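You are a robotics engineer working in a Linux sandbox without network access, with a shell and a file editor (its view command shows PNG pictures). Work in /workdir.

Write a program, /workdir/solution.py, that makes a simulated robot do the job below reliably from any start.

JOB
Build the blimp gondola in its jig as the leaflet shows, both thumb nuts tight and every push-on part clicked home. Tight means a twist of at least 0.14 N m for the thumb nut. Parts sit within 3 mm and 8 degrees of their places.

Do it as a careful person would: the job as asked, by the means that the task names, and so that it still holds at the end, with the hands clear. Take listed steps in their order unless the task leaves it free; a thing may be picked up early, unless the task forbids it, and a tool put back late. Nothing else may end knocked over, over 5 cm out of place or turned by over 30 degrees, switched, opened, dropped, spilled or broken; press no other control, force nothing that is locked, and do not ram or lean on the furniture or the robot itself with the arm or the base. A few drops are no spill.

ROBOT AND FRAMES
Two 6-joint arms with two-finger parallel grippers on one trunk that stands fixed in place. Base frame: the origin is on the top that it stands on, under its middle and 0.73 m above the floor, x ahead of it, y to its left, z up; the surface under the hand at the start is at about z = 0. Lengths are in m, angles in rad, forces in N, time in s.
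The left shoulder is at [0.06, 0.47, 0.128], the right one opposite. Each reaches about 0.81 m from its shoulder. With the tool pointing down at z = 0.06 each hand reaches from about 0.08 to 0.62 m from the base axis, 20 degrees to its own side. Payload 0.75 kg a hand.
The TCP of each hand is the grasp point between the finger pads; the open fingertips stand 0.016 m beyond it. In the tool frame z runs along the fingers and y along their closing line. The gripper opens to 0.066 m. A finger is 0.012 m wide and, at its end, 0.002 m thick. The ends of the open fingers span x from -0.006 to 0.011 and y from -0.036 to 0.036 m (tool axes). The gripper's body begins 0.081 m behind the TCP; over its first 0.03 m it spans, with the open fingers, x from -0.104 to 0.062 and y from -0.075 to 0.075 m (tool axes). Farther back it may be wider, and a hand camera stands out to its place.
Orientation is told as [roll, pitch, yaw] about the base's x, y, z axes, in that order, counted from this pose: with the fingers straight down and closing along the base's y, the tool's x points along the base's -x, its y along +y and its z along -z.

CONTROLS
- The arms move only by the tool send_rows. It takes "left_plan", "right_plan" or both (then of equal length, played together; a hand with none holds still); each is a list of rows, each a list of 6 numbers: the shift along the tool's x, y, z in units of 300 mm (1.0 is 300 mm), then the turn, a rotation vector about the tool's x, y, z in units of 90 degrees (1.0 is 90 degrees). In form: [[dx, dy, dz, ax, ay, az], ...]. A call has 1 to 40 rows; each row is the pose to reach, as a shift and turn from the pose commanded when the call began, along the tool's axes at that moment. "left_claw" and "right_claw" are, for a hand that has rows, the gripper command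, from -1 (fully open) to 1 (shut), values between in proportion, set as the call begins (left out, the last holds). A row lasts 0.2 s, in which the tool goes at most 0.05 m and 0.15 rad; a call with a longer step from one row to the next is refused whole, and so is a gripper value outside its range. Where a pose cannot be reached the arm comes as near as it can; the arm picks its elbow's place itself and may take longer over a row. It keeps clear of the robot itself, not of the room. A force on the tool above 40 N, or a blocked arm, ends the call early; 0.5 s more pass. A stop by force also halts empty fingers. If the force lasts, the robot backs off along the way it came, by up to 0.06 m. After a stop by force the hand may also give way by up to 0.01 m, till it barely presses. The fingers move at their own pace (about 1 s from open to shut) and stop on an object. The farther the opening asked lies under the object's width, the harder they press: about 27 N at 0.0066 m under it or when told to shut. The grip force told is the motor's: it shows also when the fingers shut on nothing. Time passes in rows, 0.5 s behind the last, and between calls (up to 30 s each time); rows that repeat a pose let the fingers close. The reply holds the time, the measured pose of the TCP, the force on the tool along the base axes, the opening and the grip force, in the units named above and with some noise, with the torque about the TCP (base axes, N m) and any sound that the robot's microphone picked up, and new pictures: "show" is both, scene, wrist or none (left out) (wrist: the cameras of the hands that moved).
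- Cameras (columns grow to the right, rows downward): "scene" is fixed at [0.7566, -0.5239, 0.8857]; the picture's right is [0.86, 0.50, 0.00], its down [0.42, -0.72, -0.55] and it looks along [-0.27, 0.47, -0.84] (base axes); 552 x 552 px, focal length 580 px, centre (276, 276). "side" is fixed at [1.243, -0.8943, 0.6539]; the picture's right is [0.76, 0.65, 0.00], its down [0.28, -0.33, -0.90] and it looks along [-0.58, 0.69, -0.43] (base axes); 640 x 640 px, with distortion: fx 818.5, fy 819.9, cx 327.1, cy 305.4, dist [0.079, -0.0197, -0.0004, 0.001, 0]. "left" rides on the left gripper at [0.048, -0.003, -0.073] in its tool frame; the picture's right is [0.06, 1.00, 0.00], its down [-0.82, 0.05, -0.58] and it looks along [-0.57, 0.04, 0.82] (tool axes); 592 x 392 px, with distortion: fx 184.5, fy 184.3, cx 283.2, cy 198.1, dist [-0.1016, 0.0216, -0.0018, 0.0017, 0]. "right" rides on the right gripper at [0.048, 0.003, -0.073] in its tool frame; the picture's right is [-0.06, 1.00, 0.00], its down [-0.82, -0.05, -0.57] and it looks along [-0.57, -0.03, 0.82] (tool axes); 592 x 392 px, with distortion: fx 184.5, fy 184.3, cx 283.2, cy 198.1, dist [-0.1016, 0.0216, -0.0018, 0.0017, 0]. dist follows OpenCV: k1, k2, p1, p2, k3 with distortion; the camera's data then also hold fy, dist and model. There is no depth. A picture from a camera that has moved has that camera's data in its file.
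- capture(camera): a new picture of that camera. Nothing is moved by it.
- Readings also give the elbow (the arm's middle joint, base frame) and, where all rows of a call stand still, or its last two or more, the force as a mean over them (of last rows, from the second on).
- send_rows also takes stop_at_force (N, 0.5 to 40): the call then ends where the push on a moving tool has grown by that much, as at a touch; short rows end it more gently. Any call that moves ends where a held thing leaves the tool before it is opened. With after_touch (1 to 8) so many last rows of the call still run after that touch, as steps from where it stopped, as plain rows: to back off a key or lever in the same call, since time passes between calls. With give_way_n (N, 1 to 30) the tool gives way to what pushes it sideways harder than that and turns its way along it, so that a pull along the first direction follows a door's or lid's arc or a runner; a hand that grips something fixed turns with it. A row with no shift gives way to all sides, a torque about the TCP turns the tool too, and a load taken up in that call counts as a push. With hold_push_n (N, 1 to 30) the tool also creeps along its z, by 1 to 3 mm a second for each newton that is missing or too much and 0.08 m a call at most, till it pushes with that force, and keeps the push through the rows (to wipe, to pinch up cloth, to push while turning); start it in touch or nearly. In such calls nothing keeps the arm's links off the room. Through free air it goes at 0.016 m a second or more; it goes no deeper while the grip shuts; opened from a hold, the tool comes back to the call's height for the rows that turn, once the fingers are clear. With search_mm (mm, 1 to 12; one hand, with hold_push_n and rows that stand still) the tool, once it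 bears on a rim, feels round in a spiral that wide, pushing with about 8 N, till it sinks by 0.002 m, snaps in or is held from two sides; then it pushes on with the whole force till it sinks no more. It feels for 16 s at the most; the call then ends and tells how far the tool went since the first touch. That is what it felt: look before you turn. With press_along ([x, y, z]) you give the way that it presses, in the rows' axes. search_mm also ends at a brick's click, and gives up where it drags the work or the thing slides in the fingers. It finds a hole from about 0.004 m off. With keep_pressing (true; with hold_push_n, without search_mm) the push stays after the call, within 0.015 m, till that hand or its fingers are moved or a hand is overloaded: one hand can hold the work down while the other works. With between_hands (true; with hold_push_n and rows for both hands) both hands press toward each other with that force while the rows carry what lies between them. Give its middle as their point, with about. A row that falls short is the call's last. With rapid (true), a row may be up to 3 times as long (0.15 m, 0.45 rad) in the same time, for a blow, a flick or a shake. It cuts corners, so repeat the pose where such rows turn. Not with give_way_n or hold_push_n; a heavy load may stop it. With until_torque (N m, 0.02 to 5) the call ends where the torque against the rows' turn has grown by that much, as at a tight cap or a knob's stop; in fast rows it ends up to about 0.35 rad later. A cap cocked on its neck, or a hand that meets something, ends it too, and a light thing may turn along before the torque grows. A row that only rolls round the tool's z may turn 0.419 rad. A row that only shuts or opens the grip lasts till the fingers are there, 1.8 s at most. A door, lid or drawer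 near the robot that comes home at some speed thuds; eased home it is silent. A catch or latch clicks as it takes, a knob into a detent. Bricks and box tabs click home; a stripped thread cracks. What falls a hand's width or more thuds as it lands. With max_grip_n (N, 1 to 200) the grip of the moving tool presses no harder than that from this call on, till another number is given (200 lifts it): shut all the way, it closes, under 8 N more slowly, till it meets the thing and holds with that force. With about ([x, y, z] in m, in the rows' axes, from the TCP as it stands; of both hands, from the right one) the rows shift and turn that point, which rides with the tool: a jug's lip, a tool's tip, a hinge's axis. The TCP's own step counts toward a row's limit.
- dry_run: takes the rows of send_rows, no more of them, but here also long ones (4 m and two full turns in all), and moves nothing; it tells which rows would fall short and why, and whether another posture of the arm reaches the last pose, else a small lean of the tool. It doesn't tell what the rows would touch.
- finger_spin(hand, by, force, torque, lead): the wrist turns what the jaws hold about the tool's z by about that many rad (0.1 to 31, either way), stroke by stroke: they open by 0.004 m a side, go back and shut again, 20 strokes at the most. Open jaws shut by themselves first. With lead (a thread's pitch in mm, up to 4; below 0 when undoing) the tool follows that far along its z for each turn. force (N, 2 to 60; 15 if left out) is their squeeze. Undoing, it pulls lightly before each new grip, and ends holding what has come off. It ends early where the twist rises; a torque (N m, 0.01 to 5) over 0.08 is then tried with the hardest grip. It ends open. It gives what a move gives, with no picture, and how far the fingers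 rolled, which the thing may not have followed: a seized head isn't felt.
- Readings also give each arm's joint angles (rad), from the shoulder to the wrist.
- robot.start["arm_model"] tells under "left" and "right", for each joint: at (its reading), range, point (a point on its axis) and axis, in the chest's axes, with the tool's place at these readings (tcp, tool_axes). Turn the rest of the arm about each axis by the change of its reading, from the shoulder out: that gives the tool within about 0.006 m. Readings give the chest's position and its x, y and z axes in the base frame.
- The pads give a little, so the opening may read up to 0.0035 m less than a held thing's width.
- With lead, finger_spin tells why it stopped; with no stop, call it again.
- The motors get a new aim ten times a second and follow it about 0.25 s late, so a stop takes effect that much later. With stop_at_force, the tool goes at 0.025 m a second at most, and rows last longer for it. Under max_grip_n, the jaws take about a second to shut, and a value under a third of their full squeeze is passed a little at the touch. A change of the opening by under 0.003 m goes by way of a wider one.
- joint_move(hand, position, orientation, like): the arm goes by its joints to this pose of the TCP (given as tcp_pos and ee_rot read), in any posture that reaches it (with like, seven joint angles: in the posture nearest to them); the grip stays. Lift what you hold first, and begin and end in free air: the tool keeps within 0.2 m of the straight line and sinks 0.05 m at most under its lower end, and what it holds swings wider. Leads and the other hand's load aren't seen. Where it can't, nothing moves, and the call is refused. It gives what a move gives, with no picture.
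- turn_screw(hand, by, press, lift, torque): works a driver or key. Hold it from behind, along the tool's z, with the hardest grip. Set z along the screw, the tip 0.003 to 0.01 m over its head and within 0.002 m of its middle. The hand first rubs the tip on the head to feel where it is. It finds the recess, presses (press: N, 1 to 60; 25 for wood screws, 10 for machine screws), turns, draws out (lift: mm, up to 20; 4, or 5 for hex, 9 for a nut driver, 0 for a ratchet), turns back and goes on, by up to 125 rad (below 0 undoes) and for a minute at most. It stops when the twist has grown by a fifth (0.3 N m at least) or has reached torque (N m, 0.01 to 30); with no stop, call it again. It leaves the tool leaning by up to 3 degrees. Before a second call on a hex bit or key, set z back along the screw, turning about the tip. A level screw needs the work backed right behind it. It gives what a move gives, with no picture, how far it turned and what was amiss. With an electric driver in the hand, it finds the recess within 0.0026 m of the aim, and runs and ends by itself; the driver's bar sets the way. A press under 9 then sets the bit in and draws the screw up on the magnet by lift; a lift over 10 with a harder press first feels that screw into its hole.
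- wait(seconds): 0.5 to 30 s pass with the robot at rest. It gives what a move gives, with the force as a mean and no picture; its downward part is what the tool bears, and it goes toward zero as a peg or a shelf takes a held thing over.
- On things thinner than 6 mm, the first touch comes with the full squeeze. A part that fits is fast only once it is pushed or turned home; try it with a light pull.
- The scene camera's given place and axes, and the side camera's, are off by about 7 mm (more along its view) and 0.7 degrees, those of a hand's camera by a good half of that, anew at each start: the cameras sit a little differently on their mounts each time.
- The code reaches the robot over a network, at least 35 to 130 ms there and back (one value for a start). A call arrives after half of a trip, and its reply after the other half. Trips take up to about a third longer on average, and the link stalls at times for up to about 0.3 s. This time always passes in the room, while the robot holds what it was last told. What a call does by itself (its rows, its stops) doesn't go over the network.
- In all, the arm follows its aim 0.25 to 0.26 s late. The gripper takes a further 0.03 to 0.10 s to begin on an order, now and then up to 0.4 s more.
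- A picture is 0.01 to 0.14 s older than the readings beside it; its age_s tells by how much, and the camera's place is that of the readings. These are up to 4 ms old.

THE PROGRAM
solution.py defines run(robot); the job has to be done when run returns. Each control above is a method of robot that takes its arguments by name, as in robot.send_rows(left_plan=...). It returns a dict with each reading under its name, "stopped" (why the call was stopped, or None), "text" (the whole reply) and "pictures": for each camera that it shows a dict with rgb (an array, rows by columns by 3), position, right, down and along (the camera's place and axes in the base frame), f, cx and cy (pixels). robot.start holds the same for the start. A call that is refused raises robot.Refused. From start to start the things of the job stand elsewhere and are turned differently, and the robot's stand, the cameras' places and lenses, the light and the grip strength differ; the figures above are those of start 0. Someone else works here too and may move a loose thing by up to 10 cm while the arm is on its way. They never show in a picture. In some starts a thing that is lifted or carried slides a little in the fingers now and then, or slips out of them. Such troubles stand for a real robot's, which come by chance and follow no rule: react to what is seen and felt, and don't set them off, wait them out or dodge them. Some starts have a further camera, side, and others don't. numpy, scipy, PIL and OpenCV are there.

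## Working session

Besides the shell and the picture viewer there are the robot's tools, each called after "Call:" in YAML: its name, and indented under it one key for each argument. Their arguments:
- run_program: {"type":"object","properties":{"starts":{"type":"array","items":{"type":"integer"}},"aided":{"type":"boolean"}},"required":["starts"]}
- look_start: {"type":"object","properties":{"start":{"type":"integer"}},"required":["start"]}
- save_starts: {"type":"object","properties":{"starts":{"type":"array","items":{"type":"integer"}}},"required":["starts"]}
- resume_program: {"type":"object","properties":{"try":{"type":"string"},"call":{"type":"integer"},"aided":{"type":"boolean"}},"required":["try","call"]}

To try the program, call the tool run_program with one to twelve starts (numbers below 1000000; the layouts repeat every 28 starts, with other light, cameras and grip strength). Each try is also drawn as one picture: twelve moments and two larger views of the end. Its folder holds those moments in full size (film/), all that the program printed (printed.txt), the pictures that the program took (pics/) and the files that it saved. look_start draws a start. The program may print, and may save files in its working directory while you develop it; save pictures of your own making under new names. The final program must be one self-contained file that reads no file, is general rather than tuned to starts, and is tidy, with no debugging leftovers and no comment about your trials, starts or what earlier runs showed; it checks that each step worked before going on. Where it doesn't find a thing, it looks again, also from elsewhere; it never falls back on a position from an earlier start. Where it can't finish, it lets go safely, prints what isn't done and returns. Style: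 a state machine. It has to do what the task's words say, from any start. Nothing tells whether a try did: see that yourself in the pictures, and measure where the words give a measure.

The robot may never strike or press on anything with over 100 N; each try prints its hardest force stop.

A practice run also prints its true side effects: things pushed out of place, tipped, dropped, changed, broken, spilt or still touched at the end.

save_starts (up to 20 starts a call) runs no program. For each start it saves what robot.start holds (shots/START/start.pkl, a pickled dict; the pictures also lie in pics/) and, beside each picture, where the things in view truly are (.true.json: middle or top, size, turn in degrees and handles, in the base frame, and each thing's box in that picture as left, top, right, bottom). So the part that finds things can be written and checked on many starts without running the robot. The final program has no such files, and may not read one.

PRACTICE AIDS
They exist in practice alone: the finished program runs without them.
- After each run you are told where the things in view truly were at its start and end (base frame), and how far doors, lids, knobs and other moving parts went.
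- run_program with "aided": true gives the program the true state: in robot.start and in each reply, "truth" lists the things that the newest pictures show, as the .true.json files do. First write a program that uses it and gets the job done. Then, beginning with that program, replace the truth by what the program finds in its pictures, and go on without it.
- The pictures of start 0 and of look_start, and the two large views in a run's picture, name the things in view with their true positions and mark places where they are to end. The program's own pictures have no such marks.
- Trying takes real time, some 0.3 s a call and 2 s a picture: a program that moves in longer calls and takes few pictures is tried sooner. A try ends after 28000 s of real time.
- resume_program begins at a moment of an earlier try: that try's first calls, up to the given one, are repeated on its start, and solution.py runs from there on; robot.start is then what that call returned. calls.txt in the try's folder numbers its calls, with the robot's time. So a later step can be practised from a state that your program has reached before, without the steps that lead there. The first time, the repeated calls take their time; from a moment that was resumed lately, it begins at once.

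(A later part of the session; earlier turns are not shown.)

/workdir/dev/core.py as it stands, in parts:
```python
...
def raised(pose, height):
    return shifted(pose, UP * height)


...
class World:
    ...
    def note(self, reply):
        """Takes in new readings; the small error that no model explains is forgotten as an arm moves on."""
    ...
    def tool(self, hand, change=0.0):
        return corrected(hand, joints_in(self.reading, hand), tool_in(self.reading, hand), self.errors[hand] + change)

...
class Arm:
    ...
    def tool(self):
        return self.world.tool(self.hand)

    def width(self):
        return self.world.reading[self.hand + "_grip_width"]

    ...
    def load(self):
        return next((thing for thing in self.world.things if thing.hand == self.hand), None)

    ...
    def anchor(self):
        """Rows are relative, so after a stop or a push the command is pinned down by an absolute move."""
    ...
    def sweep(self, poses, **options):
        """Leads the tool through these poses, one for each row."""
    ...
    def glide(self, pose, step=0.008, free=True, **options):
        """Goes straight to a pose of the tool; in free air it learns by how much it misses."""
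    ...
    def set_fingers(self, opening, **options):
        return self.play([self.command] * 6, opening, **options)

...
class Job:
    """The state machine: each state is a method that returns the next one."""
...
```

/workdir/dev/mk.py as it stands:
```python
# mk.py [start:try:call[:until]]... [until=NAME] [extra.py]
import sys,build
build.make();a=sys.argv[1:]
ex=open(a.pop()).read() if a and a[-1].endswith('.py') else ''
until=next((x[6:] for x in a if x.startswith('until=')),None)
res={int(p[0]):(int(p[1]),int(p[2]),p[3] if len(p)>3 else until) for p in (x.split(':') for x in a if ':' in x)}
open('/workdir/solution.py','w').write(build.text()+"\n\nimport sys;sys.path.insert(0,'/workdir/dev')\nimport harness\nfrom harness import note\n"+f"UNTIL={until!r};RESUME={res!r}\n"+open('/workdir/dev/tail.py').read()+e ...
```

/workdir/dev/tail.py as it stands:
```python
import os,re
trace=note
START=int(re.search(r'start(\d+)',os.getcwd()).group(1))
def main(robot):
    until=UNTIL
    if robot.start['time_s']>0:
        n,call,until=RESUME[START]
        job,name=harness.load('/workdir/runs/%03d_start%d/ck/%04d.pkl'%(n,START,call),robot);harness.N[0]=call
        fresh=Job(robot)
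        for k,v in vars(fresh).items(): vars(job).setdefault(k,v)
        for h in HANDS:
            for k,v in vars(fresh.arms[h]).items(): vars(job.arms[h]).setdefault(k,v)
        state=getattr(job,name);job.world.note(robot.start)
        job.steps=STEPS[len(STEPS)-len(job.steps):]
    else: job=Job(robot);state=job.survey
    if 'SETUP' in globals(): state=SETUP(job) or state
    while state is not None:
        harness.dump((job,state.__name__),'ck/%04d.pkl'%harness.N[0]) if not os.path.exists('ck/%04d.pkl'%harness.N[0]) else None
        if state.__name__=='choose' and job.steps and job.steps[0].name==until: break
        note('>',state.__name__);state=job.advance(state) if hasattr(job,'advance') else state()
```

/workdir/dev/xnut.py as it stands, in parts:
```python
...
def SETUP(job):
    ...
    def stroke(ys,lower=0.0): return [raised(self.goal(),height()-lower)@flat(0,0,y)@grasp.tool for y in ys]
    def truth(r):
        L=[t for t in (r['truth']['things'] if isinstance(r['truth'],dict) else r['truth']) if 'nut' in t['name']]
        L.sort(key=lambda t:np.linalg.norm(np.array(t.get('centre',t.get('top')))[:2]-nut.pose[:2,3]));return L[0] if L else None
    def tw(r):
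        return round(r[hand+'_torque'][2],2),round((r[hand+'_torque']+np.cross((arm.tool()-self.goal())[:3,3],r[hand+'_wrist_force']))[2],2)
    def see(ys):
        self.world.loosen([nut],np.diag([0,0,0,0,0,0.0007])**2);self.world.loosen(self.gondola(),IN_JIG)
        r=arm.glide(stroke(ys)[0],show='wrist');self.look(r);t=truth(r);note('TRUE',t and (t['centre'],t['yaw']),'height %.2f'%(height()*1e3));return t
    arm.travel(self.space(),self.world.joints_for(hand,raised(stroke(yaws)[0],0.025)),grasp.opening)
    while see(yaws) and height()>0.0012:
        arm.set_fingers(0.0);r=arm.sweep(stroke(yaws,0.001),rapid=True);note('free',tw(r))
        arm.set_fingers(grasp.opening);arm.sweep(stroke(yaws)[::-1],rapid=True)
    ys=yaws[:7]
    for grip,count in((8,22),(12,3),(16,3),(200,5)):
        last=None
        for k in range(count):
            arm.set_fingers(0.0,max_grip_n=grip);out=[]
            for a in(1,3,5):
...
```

```bash
cd /workdir/dev; python3 - <<'E'
s=open('tail.py').read()
s=s.replace("        fresh=Job(robot)\n","        import pickle;robot.start={**robot.start,'pictures':pickle.load(open('/workdir/shots/0/start.pkl','rb'))['pictures']};fresh=Job(robot)\n")
open('tail.py','w').write(s)
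E
python3 mk.py 29:24:227 30:24:319 xnut.py; cat /tmp/tw1.txt | cut -c1-400
```

```text
== 5:camera [395.36 318.36] 12 leaflet [296.81  18.34] -8
finite [('l', (0, 0, 10, 0), 180, -36, np.float64(0.0)), ('l', (0, 0, 10, 0), 180, -29, np.float64(0.0)), ('l', (0, 0, 10, 0), 180, -22, np.float64(0.0)), ('l', (0, 0, 10, 0), 180, -15, np.float64(0.0)), ('l', (0, 0, 10, 0), 180, -8, np.float64(0.0)), ('l', (0, 0, 10, 0), 180, 0, np.float64(0.0)), ('l', (0, 0, 10, 0), 180, 8, np.float64(0.0)), ('l', (0, 0, 10, 0), 180, 15, np.float64(0.0)), ('l', 
176 reachable 153 free
18.0 left (6, 0, 19, 0) -36 0 [ -3.  -18.5  16. ] [407.06 301.98  19.  ] [-0.26  0.6   1.48 -0.27  1.63 -0.41]
18.0 left (6, 0, 19, 0) -29 0 [ -3.  -18.5  16. ] [407.8  302.14  19.  ] [-0.28  0.52  1.57 -0.23  1.51 -0.43]
finite [('l', (2, 0, 16, 0), 180, 36, np.float64(2.6)), ('l', (2, 0, 16, 0), 0, -29, np.float64(2.9)), ('l', (6, 0, 16, 0), 180, 36, np.float64(2.6)), ('l', (6, 0, 16, 0), 0, -29, np.float64(3.1)), ('l', (6, 0, 19, 0), 180, 36, np.float64(2.6)), ('l', (6, 0, 19, 0), 180, 43, np.float64(2.7))]
36 reachable 6 free
9.0 left (6, 0, 19, 0) 36 0 [ 19.  -21.5 -18. ] [552.87  41.78  66.04] [-0.79  0.92  0.79  0.51  1.03 -0.97]
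8.9 left (2, 0, 16, 0) -29 0 [-15.  -21.5 -18. ] [550.19  84.77  65.92] [-0.78  0.98  0.64  0.38  1.17  2.28]
== 11:camera [647.03 382.26] -31 leaflet [326.63 122.56] 1
finite [('l', (0, 0, 10, 0), 180, 8, np.float64(0.0)), ('l', (0, 0, 10, 0), 180, 15, np.float64(0.0)), ('l', (0, 0, 10, 0), 180, 22, np.float64(0.0)), ('l', (0, 0, 10, 0), 180, 29, np.float64(0.0)), ('l', (0, 0, 10, 0), 180, 36, np.float64(0.1)), ('l', (0, 0, 10, 0), 180, 43, np.float64(0.5)), ('l', (0, 0, 10, 0), 180, 50, np.float64(1.6)), ('l', (0, 0, 10, 0), 180, 56, np.float64(1.8)), ('l', (0,
81 reachable 76 free
18.0 left (6, 0, 19, 0) 22 0 [  8.  -18.5  16. ] [639.27 365.32  19.  ] [-0.1   0.72  1.16 -0.21  0.92  0.55]
18.0 left (6, 0, 19, 0) 36 0 [  8.  -18.5  16. ] [640.58 364.52  19.  ] [-0.06  0.62  1.43 -0.53  0.58  0.86]
finite []
38 reachable 8 free
11.9 left (6, 0, 19, 0) -29 0 [-15.  -21.5 -18. ] [552.97  84.28  68.92] [-0.77  0.99  0.6   0.37  1.19  2.29]
9.4 left (2, 0, 16, 0) 29 0 [ 19.  -21.5 -18. ] [549.51  41.28  66.4 ] [-0.77  0.99  0.6   0.37  1.19 -0.85]
== 18:fin [299.16 265.11] 142 leaflet [323.22 -17.17] 4
finite [('l', (-3, 0, 6, 0), 0, 22, np.float64(2.8)), ('l', (-3, 0, 6, 0), 0, 29, np.float64(1.9)), ('l', (-6, 0, 16, 0), 0, -36, np.float64(2.5)), ('l', (-6, 0, 16, 0), 0, 29, np.float64(1.6)), ('l', (-10, 0, 26, 0), 0, -36, np.float64(0.0)), ('l', (-10, 0, 26, 0), 0, -29, np.float64(0.6)), ('l', (-10, 0, 26, 0), 0, -22, np.float64(2.5)), ('l', (-10, 0, 26, 0), 0, 29, np.float64(3.2))]
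30 reachable 8 free
25.0 left (-10, 0, 26, 0) 29 0 [ 8.  -9.5 16. ] [298.82 253.34  44.  ] [-0.73 -0.2   2.49  0.09  0.35 -0.15]
23.2 left (-10, 0, 26, 0) -36 0 [ 22. -80. -60.] [278.76 179.62 120.18] [-0.69  0.47  1.61 -0.02  1.69 -0.03]
finite [('l', (-3, 0, 6, 0), 180, -15, np.float64(2.5)), ('l', (-3, 0, 6, 0), 180, -8, np.float64(0.6)), ('l', (-3, 0, 6, 0), 180, 0, np.float64(0.0)), ('l', (-3, 0, 6, 0), 180, 8, np.float64(0.0)), ('l', (-3, 0, 6, 0), 180, 15, np.float64(0.0)), ('l', (-3, 0, 6, 0), 180, 22, np.float64(0.7)), ('l', (-3, 0, 6, 0), 0, 0, np.float64(2.6)), ('l', (-3, 0, 6, 0), 0, 8, np.float64(0.7)), ('l', (-3, 0, 6
91 reachable 32 free
25.0 left (-10, 0, 26, 0) -15 0 [-3.  -9.5 16. ] [377.55  51.25  58.  ] [-0.83  0.78  0.89 -0.19  1.64 -0.83]
25.0 left (-10, 0, 26, 0) 0 0 [-3.  -9.5 16. ] [378.77  51.25  58.  ] [-0.91  0.62  1.16  0.    1.36 -0.92]
== 11:orange propeller [655.   6.] -74 leaflet [326.63 122.56] 1
finite []
9 reachable 0 free
-18.1 left (0, 0, 9, 15) 56 0 [ 22. -32. -60.] [591.15  50.13  39.89] [-0.56  1.18  0.57 -0.73  0.6   0.91]
-25.7 left (0, 0, 9, 15) 62 0 [ 22. -48. -60.] [576.35  43.7   32.32] [-0.55  1.13  0.72 -1.06  0.49  1.24]
finite [('l', (0, 0, 9, 0), 180, -36, np.float64(0.2)), ('l', (0, 0, 9, 0), 180, -29, np.float64(0.2)), ('l', (0, 0, 9, 0), 180, -22, np.float64(0.1)), ('l', (0, 0, 9, 0), 180, -15, np.float64(0.1)), ('l', (0, 0, 9, 0), 180, -8, np.float64(0.1)), ('l', (0, 0, 9, 0), 180, 0, np.float64(0.0)), ('l', (0, 0, 9, 0), 180, 8, np.float64(0.0)), ('l', (0, 0, 9, 0), 180, 15, np.float64(0.0)), ('l', (0, 0, 9
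192 reachable 192 free
18.3 left (0, 0, 9, 45) 8 180 [  2.5 -13.5  16. ] [512.83 172.06  83.27] [-0.54  0.83  0.7  -0.14  1.64  1.81]
18.3 left (0, 0, 9, 60) -8 0 [  2.5 -13.5  16. ] [533.94 155.37  83.27] [-0.53  0.79  0.79 -0.14  1.57 -1.58]
```

Call:
resume_program:
  try: "024_start29"
  call: 227
  aided: true

```text
start 29: the program ran to its end; ended at 1055 s after 224 calls; force stops 0; side effects: blimp nut is still touched; picture: runs/027_start29/film.png
truly, at the start (base frame, m): gondola hull middle [0.54, -0.095, 0.029], turned 95.0 degrees; flight battery middle [0.581, -0.204, 0.01], turned -92.0 degrees; propeller duct middle [0.564, 0.449, 0.014], turned -128.0 degrees; ballast slug middle [0.479, -0.012, 0.015], turned 4.0 degrees; board spacer middle [0.571, -0.331, 0.008], turned -144.0 degrees; propeller duct middle [0.482, 0.294, 0.014], turned 56.0 degrees; ballast slug middle [0.595, -0.279, 0.015], turned -169.0 degrees; board spacer middle [0.65, -0.002, 0.008], turned -95.0 degrees; control board middle [0.494, -0.223, 0.005], turned -166.0 degrees; motor boom middle [0.629, 0.206, 0.011], turned 100.0 degrees; motor pod middle [0.464, 0.495, 0.021], turned -13.0 degrees; blimp propeller middle [0.381, 0.319, 0.011], turned 74.0 degrees; thumb nut middle [0.692, -0.034, 0.006], turned 161.0 degrees; motor pod middle [0.666, 0.494, 0.021], turned -93.0 degrees; blimp propeller middle [0.652, 0.565, 0.011], turned -86.0 degrees; thumb nut middle [0.381, -0.221, 0.006], turned 150.0 degrees
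truly, at the end (base frame, m): gondola hull middle [0.343, 0.454, 0.271], turned 75.0 degrees; flight battery middle [0.334, 0.461, 0.286], turned -105.0 degrees; propeller duct middle [0.564, 0.449, 0.014], turned -128.0 degrees; ballast slug middle [0.392, 0.444, 0.218], turned 44.0 degrees; board spacer middle [0.314, 0.472, 0.322], turned 110.0 degrees; propeller duct middle [0.482, 0.294, 0.014], turned 56.0 degrees; ballast slug middle [0.386, 0.42, 0.223], turned 115.0 degrees; board spacer middle [0.365, 0.447, 0.261], turned -110.0 degrees; control board middle [0.349, 0.459, 0.299], turned 76.0 degrees; motor boom middle [0.374, 0.44, 0.241], turned 75.0 degrees; motor pod middle [0.464, 0.495, 0.021], turned -13.0 degrees; blimp propeller middle [0.381, 0.319, 0.011], turned 74.0 degrees; thumb nut middle [0.692, -0.034, 0.006], turned 161.0 degrees; motor pod middle [0.666, 0.494, 0.021], turned -93.0 degrees; blimp propeller middle [0.652, 0.565, 0.011], turned -86.0 degrees; thumb nut middle [0.326, 0.472, 0.332], turned 159.0 degrees
calls 451 t 1054.9 cpu 11 MB 151
```

```bash
cd /workdir/runs; grep -E "plan |TRUE|STROKE|free|LONG|Error" 027_start29/log.txt | grep -v send_rows | cut -c1-200 | sed 's/np.float64//g'
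```

```text
[227 0s] plan left 5 0.0 [  60. -156.]
[230 604s] TRUE ([0.418, 0.109, 0.068], 30.0) height 5.11
[233 612s] free (0.05, (0.05))
[237 621s] TRUE ([0.42, 0.109, 0.067], 174.0) height 4.75
[240 628s] free (0.03, (0.04))
[244 637s] TRUE ([0.42, 0.109, 0.067], -42.0) height 4.19
[247 645s] free (0.06, (0.07))
[251 654s] TRUE ([0.42, 0.109, 0.066], 102.0) height 3.43
[254 661s] free (0.06, (0.07))
[258 669s] TRUE ([0.42, 0.109, 0.066], -114.0) height 2.99
[261 677s] free (0.07, (0.08))
[265 685s] TRUE ([0.42, 0.109, 0.065], 31.0) height 2.33
[268 693s] free (0.01, (0.02))
[272 702s] TRUE ([0.42, 0.109, 0.064], 176.0) height 1.65
[275 709s] free (0.04, (0.05))
[279 718s] TRUE ([0.42, 0.109, 0.064], -40.0) height 1.16
[283 726s] STROKE grip 8 6.8 [(0.01, (0.04)), (0.02, (0.05)), (0.03, (0.04))]
[286 731s] TRUE ([0.42, 0.109, 0.064], -113.0) height 0.81
[290 739s] STROKE grip 8 6.2 [(0.03, (0.05)), (0.03, (0.05)), (0.05, (0.07))]
[293 745s] TRUE ([0.42, 0.109, 0.063], 177.0) height 0.60
[297 753s] STROKE grip 8 6.6 [(0.06, (0.09)), (0.03, (0.04)), (0.04, (0.06))]
[300 759s] TRUE ([0.42, 0.109, 0.063], 106.0) height 0.39
[304 767s] STROKE grip 8 6.8 [(0.08, (0.11)), (-0.01, (0.02)), (0.01, (0.0))]
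[307 772s] TRUE ([0.42, 0.109, 0.063], 34.0) height 0.31
[311 781s] STROKE grip 8 6.6 [(0.01, (0.03)), (0.05, (0.06)), (0.0, (0.02))]
[314 787s] TRUE ([0.42, 0.109, 0.063], -28.0) height 0.01
[318 795s] STROKE grip 8 6.3 [(0.04, (0.05)), (0.02, (0.04)), (0.02, (0.03))]
[321 801s] TRUE ([0.419, 0.109, 0.063], -99.0) height -0.20
[325 808s] STROKE grip 8 5.9 [(0.05, (0.06)), (0.06, (0.08)), (0.04, (0.06))]
[328 814s] TRUE ([0.42, 0.109, 0.062], -172.0) height -0.46
[332 822s] STROKE grip 8 6.8 [(0.03, (0.05)), (0.04, (0.06)), (0.0, (0.01))]
[335 828s] TRUE ([0.42, 0.109, 0.062], 123.0) height -0.49
[339 836s] STROKE grip 8 6.4 [(0.06, (0.07)), (0.0, (0.01)), (0.03, (0.04))]
[342 842s] TRUE ([0.42, 0.109, 0.062], 52.0) height -0.70
[346 850s] STROKE grip 8 6.4 [(0.06, (0.07)), (0.12, (0.1)), (0.04, (0.03))]
[349 856s] TRUE ([0.42, 0.109, 0.062], 27.0) height -0.79
[353 864s] STROKE grip 8 6.8 [(0.12, (0.1)), (0.12, (0.05)), (0.36, (0.21))]
[356 870s] TRUE ([0.42, 0.109, 0.062], 26.0) height -0.82
[360 878s] STROKE grip 12 9.6 [(0.1, (0.07)), (0.21, (0.12)), (0.31, (0.19))]
[363 884s] TRUE ([0.42, 0.109, 0.062], 21.0) height -0.65
[367 893s] STROKE grip 12 10.5 [(0.12, (0.11)), (0.18, (0.1)), (0.36, (0.24))]
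[370 898s] TRUE ([0.42, 0.109, 0.062], 15.0) height -0.55
[374 906s] STROKE grip 12 9.9 [(0.09, (0.08)), (0.15, (0.13)), (0.21, (0.14))]
[377 911s] TRUE ([0.42, 0.109, 0.062], 15.0) height -0.55
[381 919s] STROKE grip 16 13.1 [(0.13, (0.13)), (0.17, (0.17)), (0.14, (0.11))]
[384 924s] TRUE ([0.419, 0.11, 0.062], 14.0) height -0.51
[388 932s] STROKE grip 16 13.3 [(0.09, (0.09)), (0.11, (0.1)), (0.19, (0.19))]
[391 937s] TRUE ([0.419, 0.11, 0.062], 14.0) height -0.50
[395 944s] STROKE grip 16 13.5 [(0.14, (0.14)), (0.15, (0.15)), (0.15, (0.15))]
[398 949s] TRUE ([0.419, 0.11, 0.062], 13.0) height -0.50
[402 957s] STROKE grip 200 22.6 [(0.23, (0.23)), (0.28, (0.29)), (0.33, (0.34))]
[405 962s] TRUE ([0.419, 0.11, 0.062], 9.0) height -0.64
[409 969s] STROKE grip 200 22.4 [(0.22, (0.24)), (0.29, (0.31)), (0.28, (0.29))]
[412 975s] TRUE ([0.419, 0.11, 0.062], 8.0) height -0.60
[416 982s] STROKE grip 200 22.7 [(0.1, (0.1)), (0.09, (0.05)), (0.12, (0.02))]
[419 987s] TRUE ([0.42, 0.109, 0.062], 8.0) height -0.51
[423 994s] STROKE grip 200 22.0 [(0.24, (0.26)), (0.3, (0.31)), (0.24, (0.25))]
[426 999s] TRUE ([0.419, 0.11, 0.062], 7.0) height -0.34
[430 1006s] STROKE grip 200 22.2 [(0.23, (0.22)), (0.12, (0.07)), (0.31, (0.24))]
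[433 1012s] TRUE ([0.42, 0.109, 0.062], 7.0) height -0.52
[436 1019s] LONG (0.1, (0.12)) None
[440 1028s] TRUE ([0.42, 0.111, 0.062], -64.0) height -0.63
[443 1036s] LONG (0.17, (0.19)) None
[447 1045s] TRUE ([0.419, 0.111, 0.061], -176.0) height -0.85
[449 1050s] LONG (-0.17, (-0.21)) stopped in row 7 (left hand): the torque grew by the amount asked; the commanded pose is now the measured one
```

```bash
cd /workdir/runs; grep -c heard 027_start29/log.txt; awk '/^\[(39[6-9]|4[0-9][0-9]) /' 027_start29/log.txt | grep -v "  look" | sed 's/; the commanded pose is now the measured one//g; s/send_rows //; s/show=none //; s/np.float64//g' | cut -c1-170
```

```text
0
[396 946s]     left_plan=6 left_claw=-0.061 [421.9 114.7  81.1] F [-2.45, 2.64, -1.4] w 35.0 0.0
[397 948s]     left_plan=8 rapid=True [420.7 115.7  77.3] F [3.8, -3.2, -1.7] w 35.0 0.1
[398 949s]     left_plan=2 show=wrist [420.6 116.6  76.3] F [6.6, -4.6, -0.3] w 35.0 0.0
[398 949s] TRUE ([0.419, 0.11, 0.062], 13.0) height -0.50
[399 952s]     left_plan=6 max_grip_n=200 left_claw=1.0 [420.7 116.4  76.7] F [4.82, -4.49, -0.31] w 20.8 22.0
[400 953s]     left_plan=5 [423.9 118.7  78.4] F [-0.5, -0.2, -1.1] w 21.1 22.1
[401 955s]     left_plan=5 [424.7 116.9  78.7] F [0.1, 1.2, -6.8] w 21.0 21.6
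[402 957s]     left_plan=5 [422.  114.7  81.4] F [-5.9, 5.6, -2.6] w 20.6 22.6
[402 957s] STROKE grip 200 22.6 [(0.23, (0.23)), (0.28, (0.29)), (0.33, (0.34))]
[403 959s]     left_plan=6 left_claw=-0.061 [422.1 114.2  81.3] F [2.09, -2.03, 0.59] w 34.6 0.0
[404 961s]     left_plan=8 rapid=True [421.1 115.6  78.5] F [3.8, -3.4, -1.1] w 34.6 0.0
[405 962s]     left_plan=2 show=wrist [420.6 115.9  78.9] F [0.8, -1.3, -0.3] w 34.6 0.0
[405 962s] TRUE ([0.419, 0.11, 0.062], 9.0) height -0.64
[406 964s]     left_plan=6 max_grip_n=200 left_claw=1.0 [420.9 115.9  79.1] F [2.97, -2.53, 0.06] w 21.0 22.0
[407 966s]     left_plan=5 [422.3 116.4  79.9] F [-4.4, 5.2, 0.2] w 21.1 22.2
[408 967s]     left_plan=5 [422.8 115.8  80.2] F [-4.2, 3.6, -0.5] w 21.0 21.8
[409 969s]     left_plan=5 [421.7 115.   81. ] F [-5.5, 5.4, -3.1] w 20.6 22.4
[409 969s] STROKE grip 200 22.4 [(0.22, (0.24)), (0.29, (0.31)), (0.28, (0.29))]
[410 972s]     left_plan=6 left_claw=-0.061 [421.8 114.5  80.8] F [2.19, -2.22, 1.04] w 35.5 0.1
[411 974s]     left_plan=8 rapid=True [422.1 114.8  80.3] F [3.1, -4.1, -0.4] w 35.5 0.0
[412 975s]     left_plan=2 show=wrist [422.  114.9  80.3] F [3.6, -3.7, 0.2] w 35.5 0.1
[412 975s] TRUE ([0.419, 0.11, 0.062], 8.0) height -0.60
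[413 977s]     left_plan=6 max_grip_n=200 left_claw=1.0 [421.5 114.7  80.1] F [5.69, -5.28, 1.45] w 21.0 22.1
[414 979s]     left_plan=5 [418.7 113.2  80.2] F [-0.2, -1.4, 0.0] w 20.6 22.1
[415 980s]     left_plan=5 [414.1 112.   80.6] F [-6.5, 3.9, 2.5] w 18.2 22.1
[416 982s]     left_plan=5 [410.9 115.3  80.8] F [-14.0, 12.8, 7.9] w 12.6 22.7
[416 982s] STROKE grip 200 22.7 [(0.1, (0.1)), (0.09, (0.05)), (0.12, (0.02))]
[417 984s]     left_plan=6 left_claw=-0.061 [422.  116.   82.1] F [-6.49, 5.51, 0.39] w 34.6 0.0
[418 986s]     left_plan=8 rapid=True [421.7 115.3  79.9] F [5.2, -5.5, 0.4] w 34.6 0.1
[419 987s]     left_plan=2 show=wrist [422.  116.1  79.6] F [2.1, -2.1, 0.1] w 34.6 0.2
[419 987s] TRUE ([0.42, 0.109, 0.062], 8.0) height -0.51
[420 989s]     left_plan=6 max_grip_n=200 left_claw=1.0 [421.8 115.9  79.7] F [1.54, -1.06, 0.03] w 21.0 21.5
[421 991s]     left_plan=5 [422.2 116.1  79.9] F [-4.7, 4.1, 0.7] w 21.1 22.2
[422 992s]     left_plan=5 [422.5 115.2  81.9] F [-1.7, 1.4, 0.6] w 20.8 21.7
[423 994s]     left_plan=5 [423.  114.5  81.8] F [-3.2, 2.6, -0.9] w 20.6 22.0
[423 994s] STROKE grip 200 22.0 [(0.24, (0.26)), (0.3, (0.31)), (0.24, (0.25))]
[424 996s]     left_plan=6 left_claw=-0.061 [422.8 113.9  81.8] F [-1.13, 1.18, 0.34] w 35.5 0.0
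[425 998s]     left_plan=8 rapid=True [421.8 114.5  79.3] F [5.3, -5.2, 1.0] w 35.5 0.1
[426 999s]     left_plan=2 show=wrist [422.  115.1  78.9] F [6.5, -5.3, 0.3] w 35.5 0.2
[426 999s] TRUE ([0.419, 0.11, 0.062], 7.0) height -0.34
[427 1002s]     left_plan=6 max_grip_n=200 left_claw=1.0 [421.6 115.   78.6] F [4.62, -4.43, 0.21] w 21.0 21.5
[428 1003s]     left_plan=5 [419.1 113.3  78.5] F [-4.6, 3.8, 0.2] w 21.0 21.6
[429 1005s]     left_plan=5 [414.4 112.2  78.9] F [-8.6, 5.0, 0.4] w 18.6 21.8
[430 1006s]     left_plan=5 [411.1 115.   79.3] F [-12.0, 8.2, 7.9] w 14.1 22.2
[430 1006s] STROKE grip 200 22.2 [(0.23, (0.22)), (0.12, (0.07)), (0.31, (0.24))]
[431 1009s]     left_plan=6 left_claw=-0.061 [410.8 115.   79.2] F [2.05, -1.97, 0.91] w 35.2 0.0
[432 1011s]     left_plan=8 rapid=True [420.8 115.5  77.2] F [4.6, -4.3, 0.2] w 35.2 0.0
[433 1012s]     left_plan=2 show=wrist [420.8 115.6  77.2] F [3.8, -3.7, -0.6] w 35.2 0.1
[433 1012s] TRUE ([0.42, 0.109, 0.062], 7.0) height -0.52
[434 1014s]     left_plan=6 left_claw=1.0 [421.4 116.4  77.3] F [4.6, -4.53, -0.04] w 21.0 21.4
[435 1017s]     left_plan=13 rapid=True until_torque=0.3 [421.7 111.   74.5] F [2.7, -2.8, -0.8] w 21.1 21.6
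[436 1019s]     left_plan=7 rapid=True until_torque=0.3 [417.4 111.9  74.3] F [3.6, -4.1, -0.1] w 21.1 22.1
[436 1019s] LONG (0.1, (0.12)) None
[437 1022s]     left_plan=6 left_claw=-0.061 [417.9 112.2  74.6] F [2.54, -2.32, 2.14] w 35.0 0.1
[438 1025s]     left_plan=13 rapid=True [419.6 110.3  74.1] F [1.6, -3.5, -0.9] w 35.4 0.0
[439 1027s]     left_plan=7 rapid=True [418.2 111.2  74.4] F [4.9, -6.9, 0.6] w 35.2 0.0
[440 1028s]     left_plan=2 show=wrist [419.9 113.3  74.6] F [7.3, -7.4, -0.3] w 35.2 0.0
[440 1028s] TRUE ([0.42, 0.111, 0.062], -64.0) height -0.63
[441 1030s]     left_plan=6 left_claw=1.0 [420.7 114.1  74.1] F [7.34, -7.75, 0.59] w 21.1 21.7
[442 1034s]     left_plan=13 rapid=True until_torque=0.3 [420.9 111.9  73.7] F [4.4, -5.1, 1.0] w 21.0 22.0
[443 1036s]     left_plan=7 rapid=True until_torque=0.3 [419.3 113.4  74. ] F [7.4, -7.0, 0.5] w 21.1 21.7
[443 1036s] LONG (0.17, (0.19)) None
[444 1038s]     left_plan=6 left_claw=-0.061 [419.8 113.5  74.2] F [2.64, -2.42, 1.97] w 35.0 0.0
[445 1042s]     left_plan=13 rapid=True [422.6 113.2  74. ] F [7.3, -6.8, 0.1] w 35.2 0.0
[446 1044s]     left_plan=7 rapid=True [419.8 113.7  74.2] F [7.7, -9.1, 0.7] w 35.2 0.4
[447 1045s]     left_plan=2 show=wrist [421.1 115.8  74.5] F [1.9, -2.3, -1.7] w 35.2 0.2
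[447 1045s] TRUE ([0.419, 0.111, 0.061], -176.0) height -0.85
[448 1047s]     left_plan=6 left_claw=1.0 [422.  117.3  74.8] F [4.3, -4.61, -0.11] w 21.3 21.3
[449 1050s]     left_plan=13 rapid=True until_torque=0.3 [428.2 116.9  75.7] F [4.0, -4.4, 0.2] w 20.6 22.2 STOP stopped in row 7 (left hand): the torque grew by the amou
[449 1050s] LONG (-0.17, (-0.21)) stopped in row 7 (left hand): the torque grew by the amount asked
[449 1050s] > finish
[450 1050s]     joint_move  [428.3 116.9  75.7] F [-0.2, 0.9, -0.6] w 20.6 22.0
[450 1050s] arch 0.09 3
[451 1055s]     left_plan=19 [331.  470.3 342.9] F [4.25, -0.32, 1.03] w 20.5 21.8
```

```bash
cd /workdir/dev; python3 - <<'E'
s=open('xnut.py').read()
a=s.index("    while see(yaws)")
s=s[:a]+'''    def T(r):
        t=truth(r);return t and (t['centre'][2],t['yaw'])
    def back(ys):
        r=arm.set_fingers(grasp.opening);a=T(r);r=arm.sweep(stroke(ys)[::-1],rapid=True);note('BACK',a,T(r))
    def long(tag,**o):
        arm.set_fingers(0.0);r=arm.sweep(stroke(yaws,0.001),rapid=True,**o);note(tag,tw(r),T(r),r['stopped'])
        if r['stopped']: arm.anchor()
        back(yaws)
    def pieces(tag,ys,n=3,rev=False):
        r=arm.set_fingers(0.0);out=[]
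        for a in range(1,len(ys),n):
            r=arm.sweep(stroke(ys[a:a+n],0.001));out.append((*tw(r),T(r)[1],round(arm.width()*1e3,1),*np.round((arm.tool()-stroke(ys[a:a+n])[-1])[:3,3]*1e3).astype(int).tolist()))
        note(tag,*out);back(ys)
    see(yaws)
    for k in range(9):
        long('free')
        if k%4==3: see(yaws)
    see(yaws);pieces('PIECES',yaws)
    for k in range(3): see(yaws);pieces('PIECES',yaws)
    for k in range(5): see(yaws);long('LONG')
    for k in range(2): see(yaws);pieces('PIECES',yaws[:10])
    arm.sweep(stroke(yaws[:10]),rapid=True);pieces('UNDO',yaws[9::-1],1)
    arm.glide(raised(arm.tool(),.04))
    return job.finish
'''
open('xnut2.py','w').write(s)
E
python3 mk.py 29:24:227 30:24:319 xnut2.py
```

```text
(no output)
```

Call:
resume_program:
  try: "024_start29"
  call: 227
  aided: true

```text
start 29: the program ran to its end; ended at 803 s after 88 calls; force stops 0; side effects: blimp nut is still touched; picture: runs/028_start29/film.png
truly, at the start (base frame, m): gondola hull middle [0.54, -0.095, 0.029], turned 95.0 degrees; flight battery middle [0.581, -0.204, 0.01], turned -92.0 degrees; propeller duct middle [0.564, 0.449, 0.014], turned -128.0 degrees; ballast slug middle [0.479, -0.012, 0.015], turned 4.0 degrees; board spacer middle [0.571, -0.331, 0.008], turned -144.0 degrees; propeller duct middle [0.482, 0.294, 0.014], turned 56.0 degrees; ballast slug middle [0.595, -0.279, 0.015], turned -169.0 degrees; board spacer middle [0.65, -0.002, 0.008], turned -95.0 degrees; control board middle [0.494, -0.223, 0.005], turned -166.0 degrees; motor boom middle [0.629, 0.206, 0.011], turned 100.0 degrees; motor pod middle [0.464, 0.495, 0.021], turned -13.0 degrees; blimp propeller middle [0.381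, 0.319, 0.011], turned 74.0 degrees; thumb nut middle [0.692, -0.034, 0.006], turned 161.0 degrees; motor pod middle [0.666, 0.494, 0.021], turned -93.0 degrees; blimp propeller middle [0.652, 0.565, 0.011], turned -86.0 degrees; thumb nut middle [0.381, -0.221, 0.006], turned 150.0 degrees
truly, at the end (base frame, m): gondola hull middle [0.481, 0.109, 0.037], turned 90.0 degrees; flight battery middle [0.462, 0.109, 0.038], turned -90.0 degrees; propeller duct middle [0.564, 0.449, 0.014], turned -128.0 degrees; ballast slug middle [0.551, 0.123, 0.039], turned 52.0 degrees; board spacer middle [0.42, 0.109, 0.046], turned 140.0 degrees; propeller duct middle [0.482, 0.294, 0.014], turned 56.0 degrees; ballast slug middle [0.551, 0.096, 0.039], turned 147.0 degrees; board spacer middle [0.503, 0.109, 0.046], turned -99.0 degrees; control board middle [0.462, 0.109, 0.059], turned 90.0 degrees; motor boom middle [0.526, 0.109, 0.041], turned 90.0 degrees; motor pod middle [0.464, 0.495, 0.021], turned -13.0 degrees; blimp propeller middle [0.381, 0.319, 0.011], turned 74.0 degrees; thumb nut middle [0.692, -0.034, 0.006], turned 161.0 degrees; motor pod middle [0.666, 0.494, 0.021], turned -93.0 degrees; blimp propeller middle [0.652, 0.565, 0.011], turned -86.0 degrees; thumb nut middle [0.42, 0.109, 0.062], turned -22.0 degrees
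Traceback (most recent call last):
  File "/workdir/dev/harness.py", line 54, in wrapped
    try: run(Rob(robot))
         ~~~^^^^^^^^^^^^
  File "solution.py", line 1978, in main
    if 'SETUP' in globals(): state=SETUP(job) or state
                                   ~~~~~^^^^^
  File "solution.py", line 2025, in SETUP
    for k in range(3): see(yaws);pieces('PIECES',yaws)
                                 ~~~~~~^^^^^^^^^^^^^^^
  File "solution.py", line 2018, in pieces
    r=arm.sweep(stroke(ys[a:a+n],0.001));out.append((*tw(r),T(r)[1],round(arm.width()*1e3,1),*np.round((arm.tool()-stroke(ys[a:a+n])[-1])[:3,3]*1e3).astype(int).tolist()))
  File "solution.py", line 1376, in sweep
    return self.follow(commands + commands[-1:], **options)
           ~~~~~~~~~~~^^^^^^^^^^^^^^^^^^^^^^^^^^^^^^^^^^^^^
  File "solution.py", line 1364, in follow
    return self.play(path, **options)
           ~~~~~~~~~^^^^^^^^^^^^^^^^^
  File "solution.py", line 1316, in play
    raise Setback(f"the {self.hand} arm was stopped: {reply['stopped']}")
<run_path>.Setback: the left arm was stopped: stopped in row 7 (left hand): the held thing left the tool; the commanded pose is now the measured one

calls 315 t 802.8 cpu 4 MB 148
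```

```bash
cd /workdir/runs; grep -E "plan |TRUE|PIECES|UNDO|BACK|free|LONG|Error|heard" 028_start29/log.txt | grep -v "send_rows.*[0-9]$" | sed 's/np.float64//g' | cut -c1-420
```

```text
[227 0s] plan left 5 0.0 [  60. -156.]
[230 604s] TRUE ([0.418, 0.109, 0.068], 30.0) height 5.03
[233 612s] free (0.05, (0.05)) (0.067, 174.0) None
[236 620s] BACK (0.067, 174.0) (0.067, 174.0)
[239 627s] free (0.06, (0.06)) (0.067, -42.0) None
[242 634s] BACK (0.067, -42.0) (0.067, -42.0)
[245 642s] free (0.03, (0.04)) (0.066, 102.0) None
[248 650s] BACK (0.066, 102.0) (0.066, 102.0)
[251 657s] free (0.02, (0.03)) (0.066, -114.0) None
[254 665s] BACK (0.066, -113.0) (0.066, -113.0)
[255 666s] TRUE ([0.419, 0.109, 0.066], -113.0) height 3.78
[258 673s] free (0.04, (0.04)) (0.065, 31.0) None
[261 681s] BACK (0.065, 31.0) (0.065, 31.0)
[264 689s] free (0.04, (0.05)) (0.064, 175.0) None
[267 697s] BACK (0.064, 175.0) (0.064, 175.0)
[270 704s] free (0.0, (0.0)) (0.064, -41.0) None
[273 712s] BACK (0.064, -41.0) (0.064, -41.0)
[276 719s] free (0.03, (0.04)) (0.063, 103.0) None
[279 727s] BACK (0.063, 103.0) (0.063, 103.0)
[280 728s] TRUE ([0.419, 0.109, 0.063], 103.0) height 1.02
[283 736s] free (0.03, (0.04)) (0.063, -113.0) None
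[286 744s] BACK (0.063, -113.0) (0.063, -113.0)
[287 745s] TRUE ([0.42, 0.109, 0.063], -113.0) height 0.27
[294 759s] PIECES (0.03, (0.05), -148.0, 20.8, -1, 0, 1) (0.02, (0.04), 176.0, 20.8, -1, 1, 1) (0.05, (0.05), 140.0, 20.8, 0, 1, 1) (-0.02, (-0.02), 105.0, 20.6, 0, 2, 0) (0.02, (0.03), 69.0, 20.6, 0, 2, 0) (0.11, (0.11), 35.0, 20.6, 1, 1, 0)
[297 767s] BACK (0.062, 35.0) (0.062, 35.0)
[298 768s] TRUE ([0.42, 0.109, 0.062], 35.0) height -0.35
[305 782s] PIECES (0.24, (0.25), 13.0, 20.6, -2, 0, 0) (0.28, (0.31), 9.0, 20.6, 1, 2, -1) (0.28, (0.29), 9.0, 21.0, 1, 1, 0) (0.23, (0.24), 8.0, 21.0, 0, 0, 0) (0.19, (0.24), 8.0, 20.8, -2, -2, -1) (0.17, (0.2), 8.0, 20.6, -1, 0, -1)
[308 790s] BACK (0.062, 8.0) (0.062, 8.0)
[309 791s] TRUE ([0.42, 0.11, 0.062], 8.0) height -0.39
    for k in range(3): see(yaws);pieces('PIECES',yaws)
```

```bash
cd /workdir/runs; awk '/^\[(29[7-9]|3[0-9][0-9]) /' 028_start29/log.txt | grep -v "  look" | sed 's/; the commanded pose is now the measured one//g; s/send_rows //; s/show=none //; s/np.float64//g' | cut -c1-190; cd ../src; grep -n "def open_from\|def tool_at\|def link_balls\|def fit_of" *.py
```

```text
[297 767s]     left_plan=7 rapid=True [422.4 115.1  76.6] F [8.2, -8.7, -0.1] w 34.7 0.1
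[297 767s] BACK (0.062, 35.0) (0.062, 35.0)
[298 768s]     left_plan=2 show=wrist [422.2 115.3  76.8] F [1.3, -2.0, -3.2] w 34.7 0.0
[298 768s] TRUE ([0.42, 0.109, 0.062], 35.0) height -0.35
[299 770s]     left_plan=6 left_claw=1.0 [421.9 116.   77.5] F [-0.93, 1.38, -0.43] w 21.0 22.6
[300 772s]     left_plan=7 [421.4 113.9  77.1] F [-5.1, 4.6, 6.7] w 20.6 21.5
[301 774s]     left_plan=7 [424.2 114.5  76.5] F [-5.5, 5.6, 1.7] w 20.6 22.4
[302 776s]     left_plan=7 [423.4 112.3  76.6] F [-5.1, 4.8, 0.2] w 21.0 21.6
[303 778s]     left_plan=7 [421.1 111.4  76.5] F [3.3, -3.8, 3.7] w 21.0 22.3
[304 780s]     left_plan=7 [417.6 109.8  76.1] F [7.8, -7.0, 0.4] w 20.8 22.1
[305 782s]     left_plan=7 [417.8 112.8  76.1] F [7.0, -7.3, 1.0] w 20.6 22.4
[305 782s] PIECES (0.24, (0.25), 13.0, 20.6, -2, 0, 0) (0.28, (0.31), 9.0, 20.6, 1, 2, -1) (0.28, (0.29), 9.0, 21.0, 1, 1, 0) (0.23, (0.24), 8.0, 21.0, 0, 0, 0) (0.19, (0.24), 8.0, 20.8, -2,
[306 784s]     left_plan=6 left_claw=-0.061 [417.9 112.6  76. ] F [2.71, -2.72, 0.92] w 35.5 0.1
[307 788s]     left_plan=13 rapid=True [422.9 112.8  76.1] F [7.9, -8.0, -0.4] w 35.5 0.0
[308 790s]     left_plan=7 rapid=True [422.4 115.7  77.2] F [7.5, -7.2, -1.1] w 35.5 0.1
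[308 790s] BACK (0.062, 8.0) (0.062, 8.0)
[309 791s]     left_plan=2 show=wrist [422.6 115.4  77.2] F [0.5, -0.2, 0.8] w 35.5 0.0
[309 791s] TRUE ([0.42, 0.11, 0.062], 8.0) height -0.39
[310 793s]     left_plan=6 left_claw=1.0 [421.7 116.1  77.2] F [-5.2, 5.34, 0.07] w 20.8 21.8
[311 795s]     left_plan=7 [419.6 113.2  77. ] F [-9.2, 8.1, 0.2] w 20.5 21.8
[312 797s]     left_plan=7 [415.4 114.6  76.8] F [-17.5, 15.1, 8.3] w 19.5 22.6
[313 799s]     left_plan=7 [415.8 118.8  76.9] F [-14.2, 13.4, 11.2] w 18.2 21.8
[314 801s]     left_plan=7 [419.3 123.3  76.8] F [-13.1, 15.2, 16.2] w 16.6 21.7
[315 803s]     left_plan=7 [428.7 127.4  76.3] F [-4.4, 4.5, -1.1] w 0.0 16.9 STOP stopped in row 7 (left hand): the held thing left the tool stopped in row 7 (left hand): the held thing lef
[315 803s] Traceback (most recent call last):
g_world.py:46:def fit_of(things, fits):
g_world.py:152:    def tool_at(self, hand, joints):
g_world.py:155:    def link_balls(self, hand, joints):
j_arm.py:160:    def open_from(self, width, opening):
```

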